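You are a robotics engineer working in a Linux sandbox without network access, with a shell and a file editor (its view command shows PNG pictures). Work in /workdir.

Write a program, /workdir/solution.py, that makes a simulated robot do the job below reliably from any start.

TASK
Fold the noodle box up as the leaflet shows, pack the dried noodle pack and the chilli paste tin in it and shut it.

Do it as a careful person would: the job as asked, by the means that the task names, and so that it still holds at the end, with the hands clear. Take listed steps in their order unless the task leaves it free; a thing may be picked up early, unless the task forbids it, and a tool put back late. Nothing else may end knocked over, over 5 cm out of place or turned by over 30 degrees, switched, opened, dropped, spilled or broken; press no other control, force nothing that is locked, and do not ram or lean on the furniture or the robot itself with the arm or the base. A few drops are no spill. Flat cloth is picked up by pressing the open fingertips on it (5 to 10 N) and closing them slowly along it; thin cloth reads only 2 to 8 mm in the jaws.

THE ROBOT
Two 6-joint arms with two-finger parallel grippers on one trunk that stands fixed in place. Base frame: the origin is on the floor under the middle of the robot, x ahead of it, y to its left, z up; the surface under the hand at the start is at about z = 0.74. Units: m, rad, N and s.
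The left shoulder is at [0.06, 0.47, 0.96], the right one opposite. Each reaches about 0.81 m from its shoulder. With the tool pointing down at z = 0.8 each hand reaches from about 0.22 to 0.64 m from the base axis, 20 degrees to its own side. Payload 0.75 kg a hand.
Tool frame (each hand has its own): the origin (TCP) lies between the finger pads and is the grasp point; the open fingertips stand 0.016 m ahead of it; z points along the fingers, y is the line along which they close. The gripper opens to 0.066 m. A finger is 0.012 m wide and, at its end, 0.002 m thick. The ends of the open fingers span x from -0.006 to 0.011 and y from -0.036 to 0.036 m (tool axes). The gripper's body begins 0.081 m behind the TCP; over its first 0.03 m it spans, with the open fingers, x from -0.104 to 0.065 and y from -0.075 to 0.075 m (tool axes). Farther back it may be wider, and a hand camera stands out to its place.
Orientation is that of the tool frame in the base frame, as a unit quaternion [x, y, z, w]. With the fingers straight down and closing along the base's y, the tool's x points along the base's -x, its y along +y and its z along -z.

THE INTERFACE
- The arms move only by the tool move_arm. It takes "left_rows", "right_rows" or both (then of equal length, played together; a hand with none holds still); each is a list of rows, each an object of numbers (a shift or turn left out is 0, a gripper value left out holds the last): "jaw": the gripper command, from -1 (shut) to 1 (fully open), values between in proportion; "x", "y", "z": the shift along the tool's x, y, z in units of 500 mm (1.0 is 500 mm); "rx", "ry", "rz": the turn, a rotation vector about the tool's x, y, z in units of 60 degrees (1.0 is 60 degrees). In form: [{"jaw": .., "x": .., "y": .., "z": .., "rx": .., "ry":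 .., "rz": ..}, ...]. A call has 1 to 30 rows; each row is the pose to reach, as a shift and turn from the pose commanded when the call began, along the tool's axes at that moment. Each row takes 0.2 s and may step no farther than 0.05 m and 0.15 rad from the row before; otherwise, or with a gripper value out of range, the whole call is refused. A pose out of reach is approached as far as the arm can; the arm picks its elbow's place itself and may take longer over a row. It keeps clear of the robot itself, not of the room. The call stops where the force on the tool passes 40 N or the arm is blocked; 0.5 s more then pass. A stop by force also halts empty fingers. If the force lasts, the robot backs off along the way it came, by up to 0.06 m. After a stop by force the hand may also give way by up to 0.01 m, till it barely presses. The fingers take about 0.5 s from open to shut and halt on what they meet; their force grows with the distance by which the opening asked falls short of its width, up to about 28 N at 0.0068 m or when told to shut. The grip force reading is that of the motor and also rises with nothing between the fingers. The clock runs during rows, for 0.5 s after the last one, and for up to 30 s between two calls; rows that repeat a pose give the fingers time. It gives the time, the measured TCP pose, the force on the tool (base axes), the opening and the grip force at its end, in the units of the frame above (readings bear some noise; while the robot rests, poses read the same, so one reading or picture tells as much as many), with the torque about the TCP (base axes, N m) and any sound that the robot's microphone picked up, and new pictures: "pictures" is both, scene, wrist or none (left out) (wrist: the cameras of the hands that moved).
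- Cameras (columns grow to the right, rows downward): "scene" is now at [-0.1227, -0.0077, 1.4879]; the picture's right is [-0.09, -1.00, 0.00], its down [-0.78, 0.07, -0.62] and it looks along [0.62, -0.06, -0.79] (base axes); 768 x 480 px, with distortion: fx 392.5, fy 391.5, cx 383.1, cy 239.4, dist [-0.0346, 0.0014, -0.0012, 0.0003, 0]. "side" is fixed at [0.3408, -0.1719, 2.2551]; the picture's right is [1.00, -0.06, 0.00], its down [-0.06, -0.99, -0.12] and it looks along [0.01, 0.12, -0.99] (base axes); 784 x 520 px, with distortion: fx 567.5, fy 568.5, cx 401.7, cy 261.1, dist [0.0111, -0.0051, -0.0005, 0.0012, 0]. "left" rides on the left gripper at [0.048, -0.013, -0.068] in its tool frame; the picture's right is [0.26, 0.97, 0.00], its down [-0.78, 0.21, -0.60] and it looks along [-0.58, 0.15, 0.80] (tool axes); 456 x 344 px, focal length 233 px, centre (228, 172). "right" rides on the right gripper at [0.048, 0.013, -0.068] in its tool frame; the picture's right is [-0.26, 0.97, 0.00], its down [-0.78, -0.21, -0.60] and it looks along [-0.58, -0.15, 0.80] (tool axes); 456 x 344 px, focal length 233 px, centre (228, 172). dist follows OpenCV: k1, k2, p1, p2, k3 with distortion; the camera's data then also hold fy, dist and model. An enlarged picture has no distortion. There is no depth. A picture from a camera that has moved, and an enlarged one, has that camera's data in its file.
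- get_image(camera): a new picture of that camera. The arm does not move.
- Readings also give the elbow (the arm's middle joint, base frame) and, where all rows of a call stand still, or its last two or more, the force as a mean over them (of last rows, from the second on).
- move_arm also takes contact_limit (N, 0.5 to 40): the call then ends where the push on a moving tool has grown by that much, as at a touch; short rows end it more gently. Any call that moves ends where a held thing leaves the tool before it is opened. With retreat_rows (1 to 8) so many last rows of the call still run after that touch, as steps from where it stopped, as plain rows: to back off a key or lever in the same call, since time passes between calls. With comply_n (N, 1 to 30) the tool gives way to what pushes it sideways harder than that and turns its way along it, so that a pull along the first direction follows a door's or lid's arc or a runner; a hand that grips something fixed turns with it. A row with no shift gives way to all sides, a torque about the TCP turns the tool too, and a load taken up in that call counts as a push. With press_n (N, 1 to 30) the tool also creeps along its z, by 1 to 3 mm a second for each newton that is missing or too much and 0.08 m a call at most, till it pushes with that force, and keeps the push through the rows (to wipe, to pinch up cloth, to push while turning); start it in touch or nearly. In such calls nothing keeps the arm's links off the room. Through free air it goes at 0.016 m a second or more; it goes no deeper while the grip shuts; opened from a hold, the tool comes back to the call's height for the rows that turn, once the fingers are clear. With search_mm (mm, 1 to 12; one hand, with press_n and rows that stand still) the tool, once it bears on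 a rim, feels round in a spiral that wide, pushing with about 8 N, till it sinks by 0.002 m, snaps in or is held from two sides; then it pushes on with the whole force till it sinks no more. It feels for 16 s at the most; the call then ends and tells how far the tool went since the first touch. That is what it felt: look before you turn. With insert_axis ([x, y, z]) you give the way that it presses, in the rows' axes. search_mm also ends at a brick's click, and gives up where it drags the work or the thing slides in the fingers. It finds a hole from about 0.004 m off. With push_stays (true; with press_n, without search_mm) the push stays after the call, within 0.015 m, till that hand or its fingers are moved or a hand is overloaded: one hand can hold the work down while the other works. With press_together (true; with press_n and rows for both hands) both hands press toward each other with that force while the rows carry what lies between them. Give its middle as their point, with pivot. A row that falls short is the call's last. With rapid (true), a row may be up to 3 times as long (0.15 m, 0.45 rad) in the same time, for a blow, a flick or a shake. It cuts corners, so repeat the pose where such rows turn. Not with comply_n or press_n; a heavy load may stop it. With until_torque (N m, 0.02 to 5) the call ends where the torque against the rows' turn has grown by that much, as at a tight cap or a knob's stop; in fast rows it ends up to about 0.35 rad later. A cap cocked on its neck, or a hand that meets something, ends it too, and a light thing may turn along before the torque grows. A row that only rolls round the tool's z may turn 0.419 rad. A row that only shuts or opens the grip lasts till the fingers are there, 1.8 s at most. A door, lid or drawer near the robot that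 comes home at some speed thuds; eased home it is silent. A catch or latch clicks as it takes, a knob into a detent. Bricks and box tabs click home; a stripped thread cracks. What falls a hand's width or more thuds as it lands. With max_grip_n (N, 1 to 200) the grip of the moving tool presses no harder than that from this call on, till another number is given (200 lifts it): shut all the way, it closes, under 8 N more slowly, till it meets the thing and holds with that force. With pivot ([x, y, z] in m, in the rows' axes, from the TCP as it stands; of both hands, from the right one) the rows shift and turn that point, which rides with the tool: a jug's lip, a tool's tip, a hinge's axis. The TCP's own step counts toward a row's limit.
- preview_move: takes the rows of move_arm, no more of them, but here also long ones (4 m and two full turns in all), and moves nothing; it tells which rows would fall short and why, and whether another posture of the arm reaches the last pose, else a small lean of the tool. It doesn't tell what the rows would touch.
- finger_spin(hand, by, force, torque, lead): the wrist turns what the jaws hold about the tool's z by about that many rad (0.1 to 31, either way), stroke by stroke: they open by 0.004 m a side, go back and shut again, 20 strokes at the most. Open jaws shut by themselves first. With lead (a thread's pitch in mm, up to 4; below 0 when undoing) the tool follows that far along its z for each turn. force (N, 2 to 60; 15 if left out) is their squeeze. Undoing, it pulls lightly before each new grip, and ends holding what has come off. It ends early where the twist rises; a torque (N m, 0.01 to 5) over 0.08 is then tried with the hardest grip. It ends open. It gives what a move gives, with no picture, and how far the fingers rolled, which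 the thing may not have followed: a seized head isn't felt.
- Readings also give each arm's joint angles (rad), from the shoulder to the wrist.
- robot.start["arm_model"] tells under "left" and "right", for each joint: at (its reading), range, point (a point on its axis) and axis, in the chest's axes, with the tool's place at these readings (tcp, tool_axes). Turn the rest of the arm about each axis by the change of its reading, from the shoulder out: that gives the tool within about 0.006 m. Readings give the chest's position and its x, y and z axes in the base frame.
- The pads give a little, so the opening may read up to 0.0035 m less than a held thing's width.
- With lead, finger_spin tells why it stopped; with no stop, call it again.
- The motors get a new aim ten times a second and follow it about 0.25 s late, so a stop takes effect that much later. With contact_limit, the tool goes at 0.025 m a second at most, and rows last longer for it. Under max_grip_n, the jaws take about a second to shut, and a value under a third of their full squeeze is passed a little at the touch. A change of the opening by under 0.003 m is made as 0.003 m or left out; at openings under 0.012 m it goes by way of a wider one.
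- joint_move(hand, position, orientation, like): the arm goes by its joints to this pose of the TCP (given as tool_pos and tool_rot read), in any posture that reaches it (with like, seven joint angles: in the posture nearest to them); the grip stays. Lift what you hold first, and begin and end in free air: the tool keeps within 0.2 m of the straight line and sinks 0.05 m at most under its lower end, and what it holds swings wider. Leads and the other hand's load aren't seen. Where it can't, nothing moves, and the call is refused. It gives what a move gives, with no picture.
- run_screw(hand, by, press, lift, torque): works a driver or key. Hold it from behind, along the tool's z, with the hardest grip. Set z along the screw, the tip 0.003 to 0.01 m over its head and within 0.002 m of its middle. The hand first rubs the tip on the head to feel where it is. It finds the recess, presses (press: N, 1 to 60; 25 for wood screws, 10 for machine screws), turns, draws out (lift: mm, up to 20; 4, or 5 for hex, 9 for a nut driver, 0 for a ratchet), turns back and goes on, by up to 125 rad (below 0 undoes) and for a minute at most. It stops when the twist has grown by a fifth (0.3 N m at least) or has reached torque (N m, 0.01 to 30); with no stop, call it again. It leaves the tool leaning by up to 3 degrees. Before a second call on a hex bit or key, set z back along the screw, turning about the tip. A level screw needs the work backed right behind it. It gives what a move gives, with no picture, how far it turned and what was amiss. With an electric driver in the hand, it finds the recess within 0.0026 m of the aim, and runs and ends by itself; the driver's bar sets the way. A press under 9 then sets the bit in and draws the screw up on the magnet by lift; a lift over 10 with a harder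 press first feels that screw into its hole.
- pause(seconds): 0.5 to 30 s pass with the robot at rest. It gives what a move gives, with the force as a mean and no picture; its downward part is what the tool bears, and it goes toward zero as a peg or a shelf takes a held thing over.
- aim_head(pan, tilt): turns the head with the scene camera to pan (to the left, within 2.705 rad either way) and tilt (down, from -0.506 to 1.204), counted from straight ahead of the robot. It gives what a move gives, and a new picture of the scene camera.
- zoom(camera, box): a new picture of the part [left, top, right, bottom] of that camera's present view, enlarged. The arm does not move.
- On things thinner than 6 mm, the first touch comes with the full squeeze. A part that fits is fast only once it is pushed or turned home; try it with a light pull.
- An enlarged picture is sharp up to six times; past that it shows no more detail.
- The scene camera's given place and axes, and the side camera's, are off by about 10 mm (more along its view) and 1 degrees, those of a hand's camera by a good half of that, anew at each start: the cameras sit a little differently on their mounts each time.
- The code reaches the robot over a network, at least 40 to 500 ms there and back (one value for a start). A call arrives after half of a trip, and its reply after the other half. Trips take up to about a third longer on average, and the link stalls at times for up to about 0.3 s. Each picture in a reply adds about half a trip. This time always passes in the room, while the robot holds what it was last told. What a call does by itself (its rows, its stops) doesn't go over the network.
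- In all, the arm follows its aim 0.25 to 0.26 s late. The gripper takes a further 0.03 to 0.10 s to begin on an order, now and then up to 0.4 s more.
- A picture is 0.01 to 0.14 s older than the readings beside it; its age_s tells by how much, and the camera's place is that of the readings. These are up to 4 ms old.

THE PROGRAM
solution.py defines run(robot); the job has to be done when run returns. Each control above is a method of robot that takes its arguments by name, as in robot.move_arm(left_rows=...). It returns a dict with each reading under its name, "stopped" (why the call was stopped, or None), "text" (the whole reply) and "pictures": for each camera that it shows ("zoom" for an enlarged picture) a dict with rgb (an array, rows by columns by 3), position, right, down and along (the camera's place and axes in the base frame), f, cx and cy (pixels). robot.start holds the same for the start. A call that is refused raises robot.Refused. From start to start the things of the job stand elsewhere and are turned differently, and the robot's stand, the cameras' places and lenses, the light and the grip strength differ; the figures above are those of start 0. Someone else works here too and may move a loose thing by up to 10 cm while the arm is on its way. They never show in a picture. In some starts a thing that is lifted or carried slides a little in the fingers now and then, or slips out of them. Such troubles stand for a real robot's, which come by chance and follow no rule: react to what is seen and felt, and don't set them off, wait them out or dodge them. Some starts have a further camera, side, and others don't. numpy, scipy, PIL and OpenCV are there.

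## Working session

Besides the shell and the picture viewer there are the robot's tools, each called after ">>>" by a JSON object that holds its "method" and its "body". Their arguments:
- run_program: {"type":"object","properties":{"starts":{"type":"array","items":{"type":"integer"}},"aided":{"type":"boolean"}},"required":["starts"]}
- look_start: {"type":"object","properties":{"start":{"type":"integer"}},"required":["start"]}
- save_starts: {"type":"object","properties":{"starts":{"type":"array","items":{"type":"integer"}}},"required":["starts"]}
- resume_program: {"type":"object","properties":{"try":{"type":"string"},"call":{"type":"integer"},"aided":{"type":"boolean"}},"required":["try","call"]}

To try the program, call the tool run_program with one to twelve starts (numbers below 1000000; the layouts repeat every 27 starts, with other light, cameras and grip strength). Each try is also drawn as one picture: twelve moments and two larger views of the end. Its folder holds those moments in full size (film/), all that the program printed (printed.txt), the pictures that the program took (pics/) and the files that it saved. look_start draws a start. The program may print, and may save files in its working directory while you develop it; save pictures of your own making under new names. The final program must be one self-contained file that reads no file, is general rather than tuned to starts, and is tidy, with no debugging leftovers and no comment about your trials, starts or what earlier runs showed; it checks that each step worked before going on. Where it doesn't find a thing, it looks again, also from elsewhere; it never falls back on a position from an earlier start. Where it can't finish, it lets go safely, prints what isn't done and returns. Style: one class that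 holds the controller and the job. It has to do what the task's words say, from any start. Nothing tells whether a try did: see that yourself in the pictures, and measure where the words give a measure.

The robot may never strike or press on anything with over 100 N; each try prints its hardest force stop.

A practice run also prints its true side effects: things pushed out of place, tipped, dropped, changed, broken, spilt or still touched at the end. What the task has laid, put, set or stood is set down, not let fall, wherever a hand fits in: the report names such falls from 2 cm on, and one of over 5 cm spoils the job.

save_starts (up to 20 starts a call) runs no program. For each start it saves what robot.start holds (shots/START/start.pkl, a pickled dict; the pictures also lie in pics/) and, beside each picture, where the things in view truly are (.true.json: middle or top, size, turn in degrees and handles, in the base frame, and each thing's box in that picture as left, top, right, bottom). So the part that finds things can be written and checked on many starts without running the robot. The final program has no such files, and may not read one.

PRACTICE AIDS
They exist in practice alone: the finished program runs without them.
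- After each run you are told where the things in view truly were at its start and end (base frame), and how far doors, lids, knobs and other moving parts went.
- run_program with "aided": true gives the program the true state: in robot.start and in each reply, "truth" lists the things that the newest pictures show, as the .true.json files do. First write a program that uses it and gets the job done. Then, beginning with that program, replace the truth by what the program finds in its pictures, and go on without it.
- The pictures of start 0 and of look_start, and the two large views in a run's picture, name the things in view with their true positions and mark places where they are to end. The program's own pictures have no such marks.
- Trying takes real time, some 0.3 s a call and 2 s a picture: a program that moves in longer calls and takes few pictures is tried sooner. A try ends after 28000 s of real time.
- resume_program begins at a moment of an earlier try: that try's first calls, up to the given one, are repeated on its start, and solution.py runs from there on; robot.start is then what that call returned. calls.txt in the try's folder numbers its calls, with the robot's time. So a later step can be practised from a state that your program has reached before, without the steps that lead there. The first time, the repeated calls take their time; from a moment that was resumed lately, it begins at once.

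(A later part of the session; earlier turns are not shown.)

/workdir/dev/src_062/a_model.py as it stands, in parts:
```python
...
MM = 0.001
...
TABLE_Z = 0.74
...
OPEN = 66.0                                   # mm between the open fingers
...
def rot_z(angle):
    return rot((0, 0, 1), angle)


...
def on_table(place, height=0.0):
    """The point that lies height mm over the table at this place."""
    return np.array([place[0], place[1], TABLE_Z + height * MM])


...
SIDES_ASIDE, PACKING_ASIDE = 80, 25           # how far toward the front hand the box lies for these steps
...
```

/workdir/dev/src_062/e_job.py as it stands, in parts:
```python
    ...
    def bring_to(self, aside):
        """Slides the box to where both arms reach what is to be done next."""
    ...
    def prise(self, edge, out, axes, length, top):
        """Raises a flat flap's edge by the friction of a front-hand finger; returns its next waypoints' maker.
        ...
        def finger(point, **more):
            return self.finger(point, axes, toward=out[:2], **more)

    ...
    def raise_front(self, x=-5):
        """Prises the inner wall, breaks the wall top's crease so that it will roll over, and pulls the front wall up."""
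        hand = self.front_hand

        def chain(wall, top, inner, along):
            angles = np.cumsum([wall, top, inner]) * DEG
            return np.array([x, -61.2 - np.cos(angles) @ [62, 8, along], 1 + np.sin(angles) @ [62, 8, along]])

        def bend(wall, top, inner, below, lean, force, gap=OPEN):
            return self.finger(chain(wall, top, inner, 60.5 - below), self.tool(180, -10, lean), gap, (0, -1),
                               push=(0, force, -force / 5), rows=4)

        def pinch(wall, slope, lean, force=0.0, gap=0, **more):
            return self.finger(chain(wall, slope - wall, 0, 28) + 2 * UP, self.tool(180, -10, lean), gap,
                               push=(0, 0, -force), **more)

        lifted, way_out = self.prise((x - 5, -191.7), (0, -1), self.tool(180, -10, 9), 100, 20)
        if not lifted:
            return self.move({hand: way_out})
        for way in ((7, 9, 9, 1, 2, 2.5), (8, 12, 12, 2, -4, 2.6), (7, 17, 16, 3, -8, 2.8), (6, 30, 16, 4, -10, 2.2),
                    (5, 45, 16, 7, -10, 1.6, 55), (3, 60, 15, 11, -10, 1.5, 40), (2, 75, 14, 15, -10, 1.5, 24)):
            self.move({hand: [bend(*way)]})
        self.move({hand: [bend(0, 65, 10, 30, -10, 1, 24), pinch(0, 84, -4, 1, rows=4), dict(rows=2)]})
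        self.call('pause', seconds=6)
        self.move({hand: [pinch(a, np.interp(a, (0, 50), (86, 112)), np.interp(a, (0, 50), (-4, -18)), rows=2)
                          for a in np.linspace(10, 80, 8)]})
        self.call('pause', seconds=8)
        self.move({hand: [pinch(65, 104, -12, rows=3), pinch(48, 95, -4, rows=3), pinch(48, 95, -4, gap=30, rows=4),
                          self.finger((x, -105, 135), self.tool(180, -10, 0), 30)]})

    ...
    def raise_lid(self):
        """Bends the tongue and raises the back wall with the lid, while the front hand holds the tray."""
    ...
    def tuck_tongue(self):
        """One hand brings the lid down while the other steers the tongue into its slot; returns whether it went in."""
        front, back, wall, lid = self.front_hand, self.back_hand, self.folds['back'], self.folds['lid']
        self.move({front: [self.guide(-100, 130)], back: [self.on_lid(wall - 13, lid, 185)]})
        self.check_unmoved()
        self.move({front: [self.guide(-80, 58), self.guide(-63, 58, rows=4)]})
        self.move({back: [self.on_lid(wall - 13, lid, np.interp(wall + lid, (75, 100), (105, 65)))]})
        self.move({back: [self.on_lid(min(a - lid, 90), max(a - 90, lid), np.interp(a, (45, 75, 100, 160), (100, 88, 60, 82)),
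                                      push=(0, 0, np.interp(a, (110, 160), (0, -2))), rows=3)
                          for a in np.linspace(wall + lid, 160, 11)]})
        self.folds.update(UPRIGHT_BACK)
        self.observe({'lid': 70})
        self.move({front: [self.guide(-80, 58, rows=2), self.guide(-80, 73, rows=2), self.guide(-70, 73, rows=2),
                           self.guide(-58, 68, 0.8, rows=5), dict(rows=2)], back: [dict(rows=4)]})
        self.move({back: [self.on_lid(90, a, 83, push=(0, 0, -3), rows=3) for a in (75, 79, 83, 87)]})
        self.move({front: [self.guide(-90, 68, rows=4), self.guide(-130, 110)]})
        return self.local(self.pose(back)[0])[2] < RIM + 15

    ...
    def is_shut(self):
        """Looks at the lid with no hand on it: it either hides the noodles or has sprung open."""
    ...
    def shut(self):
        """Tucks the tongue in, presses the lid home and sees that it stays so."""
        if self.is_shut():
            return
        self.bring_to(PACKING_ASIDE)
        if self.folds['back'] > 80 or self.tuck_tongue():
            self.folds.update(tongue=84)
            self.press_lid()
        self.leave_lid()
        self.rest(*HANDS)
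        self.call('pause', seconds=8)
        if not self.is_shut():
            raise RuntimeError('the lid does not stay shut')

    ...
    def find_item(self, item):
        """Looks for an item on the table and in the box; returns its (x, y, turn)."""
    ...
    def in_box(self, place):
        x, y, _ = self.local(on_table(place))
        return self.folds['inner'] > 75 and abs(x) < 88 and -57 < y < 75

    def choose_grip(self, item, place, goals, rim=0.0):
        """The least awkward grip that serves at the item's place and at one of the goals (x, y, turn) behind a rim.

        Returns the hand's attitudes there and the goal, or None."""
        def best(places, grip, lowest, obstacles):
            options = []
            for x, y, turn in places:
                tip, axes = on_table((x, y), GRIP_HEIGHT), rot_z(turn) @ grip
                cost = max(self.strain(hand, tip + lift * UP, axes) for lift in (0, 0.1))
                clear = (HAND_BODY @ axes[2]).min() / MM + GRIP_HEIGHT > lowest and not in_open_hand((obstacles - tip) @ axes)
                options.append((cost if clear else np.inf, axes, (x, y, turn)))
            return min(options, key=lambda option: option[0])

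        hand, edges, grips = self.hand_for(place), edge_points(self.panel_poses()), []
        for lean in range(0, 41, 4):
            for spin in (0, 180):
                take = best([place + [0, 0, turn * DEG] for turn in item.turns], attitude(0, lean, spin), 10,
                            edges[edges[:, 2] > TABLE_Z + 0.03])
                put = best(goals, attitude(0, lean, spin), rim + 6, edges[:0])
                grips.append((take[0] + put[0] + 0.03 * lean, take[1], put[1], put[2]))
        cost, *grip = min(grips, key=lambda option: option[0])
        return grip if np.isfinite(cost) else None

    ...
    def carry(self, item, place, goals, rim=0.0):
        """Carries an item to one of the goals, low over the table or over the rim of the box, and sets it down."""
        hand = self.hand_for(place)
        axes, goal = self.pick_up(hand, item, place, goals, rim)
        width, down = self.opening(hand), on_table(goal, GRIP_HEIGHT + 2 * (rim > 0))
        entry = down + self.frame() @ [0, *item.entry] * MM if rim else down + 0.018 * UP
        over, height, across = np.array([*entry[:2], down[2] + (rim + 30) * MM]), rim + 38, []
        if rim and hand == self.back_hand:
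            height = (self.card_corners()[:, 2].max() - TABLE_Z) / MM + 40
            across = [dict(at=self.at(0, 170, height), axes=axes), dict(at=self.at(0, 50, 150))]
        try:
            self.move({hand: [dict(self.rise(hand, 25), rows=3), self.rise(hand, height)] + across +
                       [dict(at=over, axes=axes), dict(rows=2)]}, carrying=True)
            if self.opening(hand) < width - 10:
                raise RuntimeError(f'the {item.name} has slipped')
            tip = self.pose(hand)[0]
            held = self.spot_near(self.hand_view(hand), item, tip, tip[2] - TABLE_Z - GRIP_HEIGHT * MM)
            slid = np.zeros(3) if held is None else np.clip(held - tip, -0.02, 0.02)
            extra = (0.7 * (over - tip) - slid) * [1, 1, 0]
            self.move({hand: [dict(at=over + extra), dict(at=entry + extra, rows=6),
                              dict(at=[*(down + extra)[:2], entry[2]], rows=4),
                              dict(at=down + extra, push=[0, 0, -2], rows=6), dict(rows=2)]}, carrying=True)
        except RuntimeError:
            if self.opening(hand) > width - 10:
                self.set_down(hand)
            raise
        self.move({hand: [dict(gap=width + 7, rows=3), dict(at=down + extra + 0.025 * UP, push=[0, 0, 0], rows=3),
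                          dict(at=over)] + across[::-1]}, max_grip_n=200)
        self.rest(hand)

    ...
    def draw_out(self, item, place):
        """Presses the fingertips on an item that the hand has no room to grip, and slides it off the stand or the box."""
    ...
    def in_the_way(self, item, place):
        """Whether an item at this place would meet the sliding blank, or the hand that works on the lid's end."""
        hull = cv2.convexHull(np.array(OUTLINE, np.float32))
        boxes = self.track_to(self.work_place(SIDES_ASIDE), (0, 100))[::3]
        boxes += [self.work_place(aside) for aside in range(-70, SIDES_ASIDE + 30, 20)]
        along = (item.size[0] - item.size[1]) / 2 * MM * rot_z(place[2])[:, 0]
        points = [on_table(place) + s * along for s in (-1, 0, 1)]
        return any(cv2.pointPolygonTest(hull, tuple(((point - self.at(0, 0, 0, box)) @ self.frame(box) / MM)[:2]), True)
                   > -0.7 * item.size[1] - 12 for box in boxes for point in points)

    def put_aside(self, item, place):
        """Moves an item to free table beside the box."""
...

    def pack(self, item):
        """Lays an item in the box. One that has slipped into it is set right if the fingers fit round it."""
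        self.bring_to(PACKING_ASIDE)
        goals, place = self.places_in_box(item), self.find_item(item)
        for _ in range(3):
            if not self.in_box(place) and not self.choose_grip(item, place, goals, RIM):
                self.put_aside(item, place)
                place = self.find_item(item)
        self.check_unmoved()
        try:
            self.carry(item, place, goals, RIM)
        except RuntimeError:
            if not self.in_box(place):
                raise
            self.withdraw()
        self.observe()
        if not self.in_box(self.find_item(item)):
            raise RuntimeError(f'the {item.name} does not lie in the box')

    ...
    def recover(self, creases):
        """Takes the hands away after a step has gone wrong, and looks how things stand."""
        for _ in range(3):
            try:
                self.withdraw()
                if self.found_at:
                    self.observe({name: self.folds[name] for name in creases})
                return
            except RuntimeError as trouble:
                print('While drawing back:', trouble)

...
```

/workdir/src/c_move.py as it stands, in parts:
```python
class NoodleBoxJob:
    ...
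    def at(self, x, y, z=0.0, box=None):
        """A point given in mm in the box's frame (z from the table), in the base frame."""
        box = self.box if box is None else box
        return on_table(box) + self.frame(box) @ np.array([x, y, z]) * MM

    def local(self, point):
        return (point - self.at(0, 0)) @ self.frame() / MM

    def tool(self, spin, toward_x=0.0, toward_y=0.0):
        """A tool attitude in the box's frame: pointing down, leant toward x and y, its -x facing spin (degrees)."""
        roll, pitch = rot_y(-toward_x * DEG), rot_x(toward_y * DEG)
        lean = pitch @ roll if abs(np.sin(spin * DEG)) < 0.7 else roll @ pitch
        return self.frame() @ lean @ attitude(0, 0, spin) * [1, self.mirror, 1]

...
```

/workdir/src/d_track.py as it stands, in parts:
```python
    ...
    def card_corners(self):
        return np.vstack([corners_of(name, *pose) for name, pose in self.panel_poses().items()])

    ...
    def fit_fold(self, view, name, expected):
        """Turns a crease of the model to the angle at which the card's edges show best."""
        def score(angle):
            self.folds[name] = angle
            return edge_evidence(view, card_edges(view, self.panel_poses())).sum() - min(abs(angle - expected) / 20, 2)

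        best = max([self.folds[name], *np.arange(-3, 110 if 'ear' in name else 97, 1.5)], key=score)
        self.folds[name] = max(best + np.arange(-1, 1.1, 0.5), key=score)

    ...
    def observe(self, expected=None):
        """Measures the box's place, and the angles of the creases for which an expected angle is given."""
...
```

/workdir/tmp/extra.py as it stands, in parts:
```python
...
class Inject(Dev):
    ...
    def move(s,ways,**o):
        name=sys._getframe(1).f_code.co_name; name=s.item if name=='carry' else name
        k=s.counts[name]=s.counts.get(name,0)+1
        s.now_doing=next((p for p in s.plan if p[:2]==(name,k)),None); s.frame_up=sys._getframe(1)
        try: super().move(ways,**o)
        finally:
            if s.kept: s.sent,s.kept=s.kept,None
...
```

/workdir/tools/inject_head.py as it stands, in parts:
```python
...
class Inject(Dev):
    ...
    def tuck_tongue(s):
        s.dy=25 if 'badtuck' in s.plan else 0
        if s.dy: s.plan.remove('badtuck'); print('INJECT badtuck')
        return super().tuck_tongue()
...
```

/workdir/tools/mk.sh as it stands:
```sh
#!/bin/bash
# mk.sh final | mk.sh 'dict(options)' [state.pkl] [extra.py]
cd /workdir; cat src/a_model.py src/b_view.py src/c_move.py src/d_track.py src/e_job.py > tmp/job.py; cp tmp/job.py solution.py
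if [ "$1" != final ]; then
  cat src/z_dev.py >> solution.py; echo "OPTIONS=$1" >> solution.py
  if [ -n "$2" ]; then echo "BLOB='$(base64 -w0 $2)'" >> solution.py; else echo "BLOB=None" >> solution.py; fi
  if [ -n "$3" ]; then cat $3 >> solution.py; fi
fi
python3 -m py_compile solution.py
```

View /workdir/tmp/g.png

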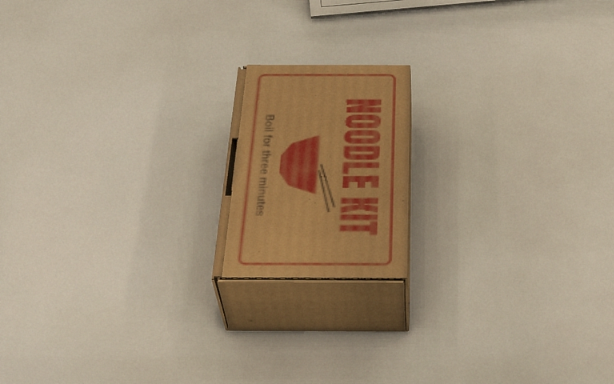

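```bash
cd /workdir; python3 - <<'E'
def edit(p,pairs):
    s=open(p).read()
    for a,b in pairs:
        assert s.count(a)==1,(s.count(a),a)
        s=s.replace(a,b)
    open(p,'w').write(s)
edit('src/d_track.py',[
("""        best = max([self.folds[name], *np.arange(-3, 110 if 'ear' in name else 97, 1.5)], key=score)
""","""        least = 60 if name == 'lid' and self.folds['back'] > 80 else -3       # only a lowered lid keeps the back upright
        best = max([self.folds[name], *np.arange(least, 110 if 'ear' in name else 97, 1.5)], key=score)
""")])
edit('src/e_job.py',[
("""        lifted, way_out = self.prise((x - 5, -191.7), (0, -1), self.tool(180, -10, 9), 100, 20)
        if not lifted:
            return self.move({hand: way_out})
        for way in ((7, 9, 9, 1, 2, 2.5), (8, 12, 12, 2, -4, 2.6), (7, 17, 16, 3, -8, 2.8), (6, 30, 16, 4, -10, 2.2),
                    (5, 45, 16, 7, -10, 1.6, 55), (3, 60, 15, 11, -10, 1.5, 40), (2, 75, 14, 15, -10, 1.5, 24)):
            self.move({hand: [bend(*way)]})
""","""        bends = [(7, 9, 9, 1, 2, 2.5), (8, 12, 12, 2, -4, 2.6), (7, 17, 16, 3, -8, 2.8), (6, 30, 16, 4, -10, 2.2),
                 (5, 45, 16, 7, -10, 1.6, 55), (3, 60, 15, 11, -10, 1.5, 40), (2, 75, 14, 15, -10, 1.5, 24)]
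        edge = chain(self.folds['front'], self.folds['top'], self.folds['inner'], 60.5)
        if edge[2] > 10:                      # it stands off the table already, so the finger slips under it
            self.move({hand: [self.finger(edge + [0, y, z], self.tool(180, -10, 2), OPEN, (0, -1), rows=3)
                              for y, z in ((-15, 80), (-15, -8), (2, -8))]})
            bends = [way for way in bends if chain(*way[:3], 60.5)[1] > edge[1] + 2] or bends[-1:]
        else:
            lifted, way_out = self.prise((x - 5, -191.7), (0, -1), self.tool(180, -10, 9), 100, 20)
            if not lifted:
                self.move({hand: way_out})
                return
        for way in bends:
            self.move({hand: [bend(*way)]})
"""),
("""        \"\"\"One hand brings the lid down while the other steers the tongue into its slot; returns whether it went in.\"\"\"
""","""        \"\"\"One hand brings the lid down while the other steers the tongue into its slot; returns whether it went in.\"\"\"
        if self.folds['back'] <= 25:
            self.raise_lid()
        self.bring_to(PACKING_ASIDE)
"""),
("""        if self.is_shut():
            return
        self.bring_to(PACKING_ASIDE)
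""","""        if self.folds['back'] > 80 and self.is_shut():
            return
"""),
("""    def choose_grip(""","""    def lies_on_lid(self, place):
        x, y, _ = self.local(on_table(place))
        return self.folds['inner'] > 75 and abs(x) < 88 and 75 <= y < 200

    def leans_on_box(self, item, place):
        reach = np.array([91, 61]) + item.size[1] / 2 + 5
        return not self.in_box(place) and any((abs(self.local(p)[:2]) < reach).all() for p in spine(item, place))

    def choose_grip("""),
("""                            edges[edges[:, 2] > TABLE_Z + 0.03])
""","""                            edges[:0] if self.lies_on_lid(place) else edges[edges[:, 2] > TABLE_Z + 0.03])
"""),
("""        if rim and hand == self.back_hand:
            height = (self.card_corners()[:, 2].max() - TABLE_Z) / MM + 40
            across = [dict(at=self.at(0, 170, height), axes=axes), dict(at=self.at(0, 50, 150))]
""","""        if hand == self.back_hand and (rim or self.lies_on_lid(place)):
            height = (self.card_corners()[:, 2].max() - TABLE_Z) / MM + 40
            across = [dict(at=self.at(0, 170, height), axes=axes), dict(at=self.at(0, 50, 150))] if rim else []
"""),
("""        along = (item.size[0] - item.size[1]) / 2 * MM * rot_z(place[2])[:, 0]
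        points = [on_table(place) + s * along for s in (-1, 0, 1)]
""",""),
("for box in boxes for point in points)","for box in boxes for point in spine(item, place))"),
("""    def pack(self, item):
        \"\"\"Lays an item in the box. One that has slipped into it is set right if the fingers fit round it.\"\"\"
""","""    def free_box(self, item):
        \"\"\"Takes an item away that has slipped onto the lid, which tips the tray up, or against a wall.\"\"\"
        place = self.find_item(item)
        if self.lies_on_lid(place):
            self.put_aside(item, place)
        elif self.leans_on_box(item, place):
            self.draw_out(item, place)
        else:
            return
        self.observe({'back': 43, 'lid': 0})

    def pack(self, item):
        \"\"\"Lays an item in the box. One that has slipped into it is set right if the fingers fit round it.\"\"\"
        self.free_box(item)
"""),
("""            except RuntimeError as trouble:
                print('While drawing back:', trouble)""","""            except (RuntimeError, ValueError) as trouble:
                print('While drawing back:', trouble)"""),
("""                except RuntimeError as trouble:
                    print(f'While {name}""","""                except (RuntimeError, ValueError) as trouble:
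                    print(f'While {name}"""),
])
s=open('src/a_model.py').read()
s+='''

def spine(item, place):
    """The middle of an item at this (x, y, turn), and the points half its width in from either end."""
    along = (item.size[0] - item.size[1]) / 2 * MM * rot_z(place[2])[:, 0]
    return [on_table(place) + s * along for s in (-1, 0, 1)]
'''
open('src/a_model.py','w').write(s)
E
cat tmp/extra.py | tail -16; grep -n "raise_front\|OBS \(rec\|fold_front\)" runs/061_start105/log.txt | head -14 | cut -c1-150; awk '/STAGE 6/{f=1} f' runs/060_start62/log.txt | grep "raise_front" | cut -c1-130
```

```text
            g=goals[k-1][h]; super().play([{h:(*g[:2],j)} for j in (1,1,1,1,-1,-1,-1,-1)],{})
        for h in goals[k-1]: s.jaw[h]=goals[k-1][h][2]
        s.kept=None if why else dict(s.sent); return 'injected',[]
def run(robot):
    s=Inject(robot); s.__dict__.update(OPTIONS); s.run()
half=lambda f,p:f>=0.5; end=lambda f,p:f>=0.9
PLAN={0:[('pack',1,'drop',lambda f,p:p[1]<150)],
 1:[('pack',1,'drop',lambda f,p:p[1]>-70)],
 3:[('pack',1,'drop',lambda f,p:p[1]>-115)],
 4:[('tin',1,'drop',lambda f,p:p[1]<140)],
 6:[('pack',1,'drop',lambda f,p:p[1]>-35),('tin',1,'drop',end)],
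 23:[('lift_far_side',2,'drop',end),('fold_side',2,'stop',lambda f,p:f>0.65)],
 24:[('fold_ear',2,'stop',half),('raise_front',9,'stop',lambda f,p:f>0.1)],
 26:[('roll_front',5,'stop',end),('fold_tongue',2,'stop',half)],
 12:[('raise_back',1,'stop',half),('tuck_tongue',4,'stop',end)],
 13:['badtuck'], 14:['draw'], 5:[('tin',1,'drop',lambda f,p:p[1]>-75),('prise',9,'stop',half)]}
126:[203] OBS recover:1536 1.7s err 0.7 0.7 0.1 F+=31(34) F-=-1(-1) moved 1 q0.96
186:[264] raise_front:1139 l -10 -149 37.8 e 1 2 -0 g66 |box -0 2 0.3 FW=9 WT=9 IW=8 F 9 20
187:[265] raise_front:1139 l -10 -146 42.8 e 1 1 1 g66 |box -0 2 0.3 FW=11 WT=11 IW=11 F 10 21
188:[266] raise_front:1139 l -10 -140 45.3 e 1 1 0 g66 |box -0 2 0.3 FW=7 WT=20 IW=15 F 12 20
189:[267] raise_front:1139 l -9 -131 52.2 e 1 1 0 g66 |box -0 2 0.3 WT=33 F 11 20
190:[268] raise_front:1139 l -9 -121 58.1 e 1 2 1 g55 |box -0 2 0.4 FW=2.8 WT=49 IW=18 F 9 20
191:[269] raise_front:1139 l -8 -115 58.5 e 2 2 1 g41 |box -0 2 0.4 FW=0.9 WT=63 F 10 19
192:[270] raise_front:1139 l -7 -109 55.4 e 4 3 0 g24 |box -0 2 0.4 FW=5 WT=74 IW=15 F 10 20
193:[271] raise_front:1140 l -7 -123 39.0 e 3 4 -1 g1 |box -0 2 0.4 WT=70 IW=17 F 13 19
194:[273] raise_front:1142 l -7 -116 54.9 e 0 0 0 g1 |box -0 2 0.4 FW=20 WT=64 IW=14 F 9 20
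200:[280] OBS recover:1536 2.2s err 0.3 1.0 0.1 FW=3(3) WT=43(37) IW=-1(5) moved 4 q0.96
216:[295] raise_front:1136 l -26 -174 108.9 e -0 1 2 g66 |box 0 0 0.3  F 5 18
218:[297] OBS fold_front:1191 2.2s err 0.4 0.1 0.2 FW=2(2) WT=31(31) IW=6(5) moved 0 q0.99
228:[307] raise_front:1136 l -27 -175 108.2 e -2 -0 1 g66 |box 0 0 0.2  F 5 19
[275] raise_front:1120 l -10 -149 37.9 e -0 2 -0 g66 |box 0 2 0.6 FW=10 WT=9 F 10 19
[276] raise_front:1120 l -11 -145 42.7 e -0 1 1 g66 |box 0 2 0.6 WT=12 IW=11 F 12 20
[277] raise_front:1120 l -11 -141 45.2 e -0 0 0 g66 |box 0 2 0.6 WT=17 IW=15 F 13 20
[278] raise_front:1120 l -11 -131 52.3 e -0 0 0 g66 |box 0 2 0.6 FW=7 WT=32 F 11 19
[279] raise_front:1120 l -11 -121 58.9 e -0 1 1 g55 |box 0 2 0.7 FW=2.9 WT=48 IW=18 F 11 20
[280] raise_front:1120 l -9 -115 58.5 e 2 2 1 g41 |box 0 2 0.7 FW=0.5 WT=64 F 11 20
[281] raise_front:1120 l -8 -108 55.0 e 3 4 -0 g24 |box 0 2 0.7 WT=78 IW=16 F 12 20
[282] raise_front:1121 l -7 -122 39.9 e 3 5 0 g1 |box 0 2 1.0 FW=1.8 WT=74 F 15 19
[284] raise_front:1123 l -9 -59 97.1 e 2 -0 -1 g1 |box 0 2 0.7 FW=79 WT=28 IW=1.3 F 19 19
[286] raise_front:1126 l -8 -107 134.9 e 3 -2 -1 g30 |box 0 2 0.4 FW=43 WT=38 IW=6 F 12 19
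```

```bash
cd /workdir; sed -i 's/s.dy=25 if/s.dy=45 if/' tools/inject_head.py; cp tools/inject_head.py tmp/extra.py; cat >> tmp/extra.py <<'E'
half=lambda f,p:f>=0.5; end=lambda f,p:f>=0.9
PLAN={0:[('pack',1,'drop',lambda f,p:p[1]<150)],
 3:[('pack',1,'drop',lambda f,p:p[1]>-115)],
 4:[('tin',1,'drop',lambda f,p:p[1]<140)],
 24:[('raise_front',9,'stop',lambda f,p:f>0.1)],
 15:[('raise_front',4,'stop',end),('pack',1,'drop',lambda f,p:p[1]>-90)],
 13:['badtuck'], 22:[('raise_front',2,'stop',end),('pack',1,'drop',lambda f,p:p[1]<110)]}
E
tools/mk.sh final; python3 tools/dry.py 0 3 2>&1 | tail -4 | cut -c1-200; tools/mk.sh 'dict(use_truth=False)' '' tmp/extra.py
```

```text
!! 190 ['shut:1334', 'press_lid:1310'] arms: 7 finger/finger; left box: 2 finger/lid
!! 192 ['shut:1334', 'press_lid:1312'] left box: 5 finger/lid
The box is folded, packed and shut.
calls 194 time 666.0
```

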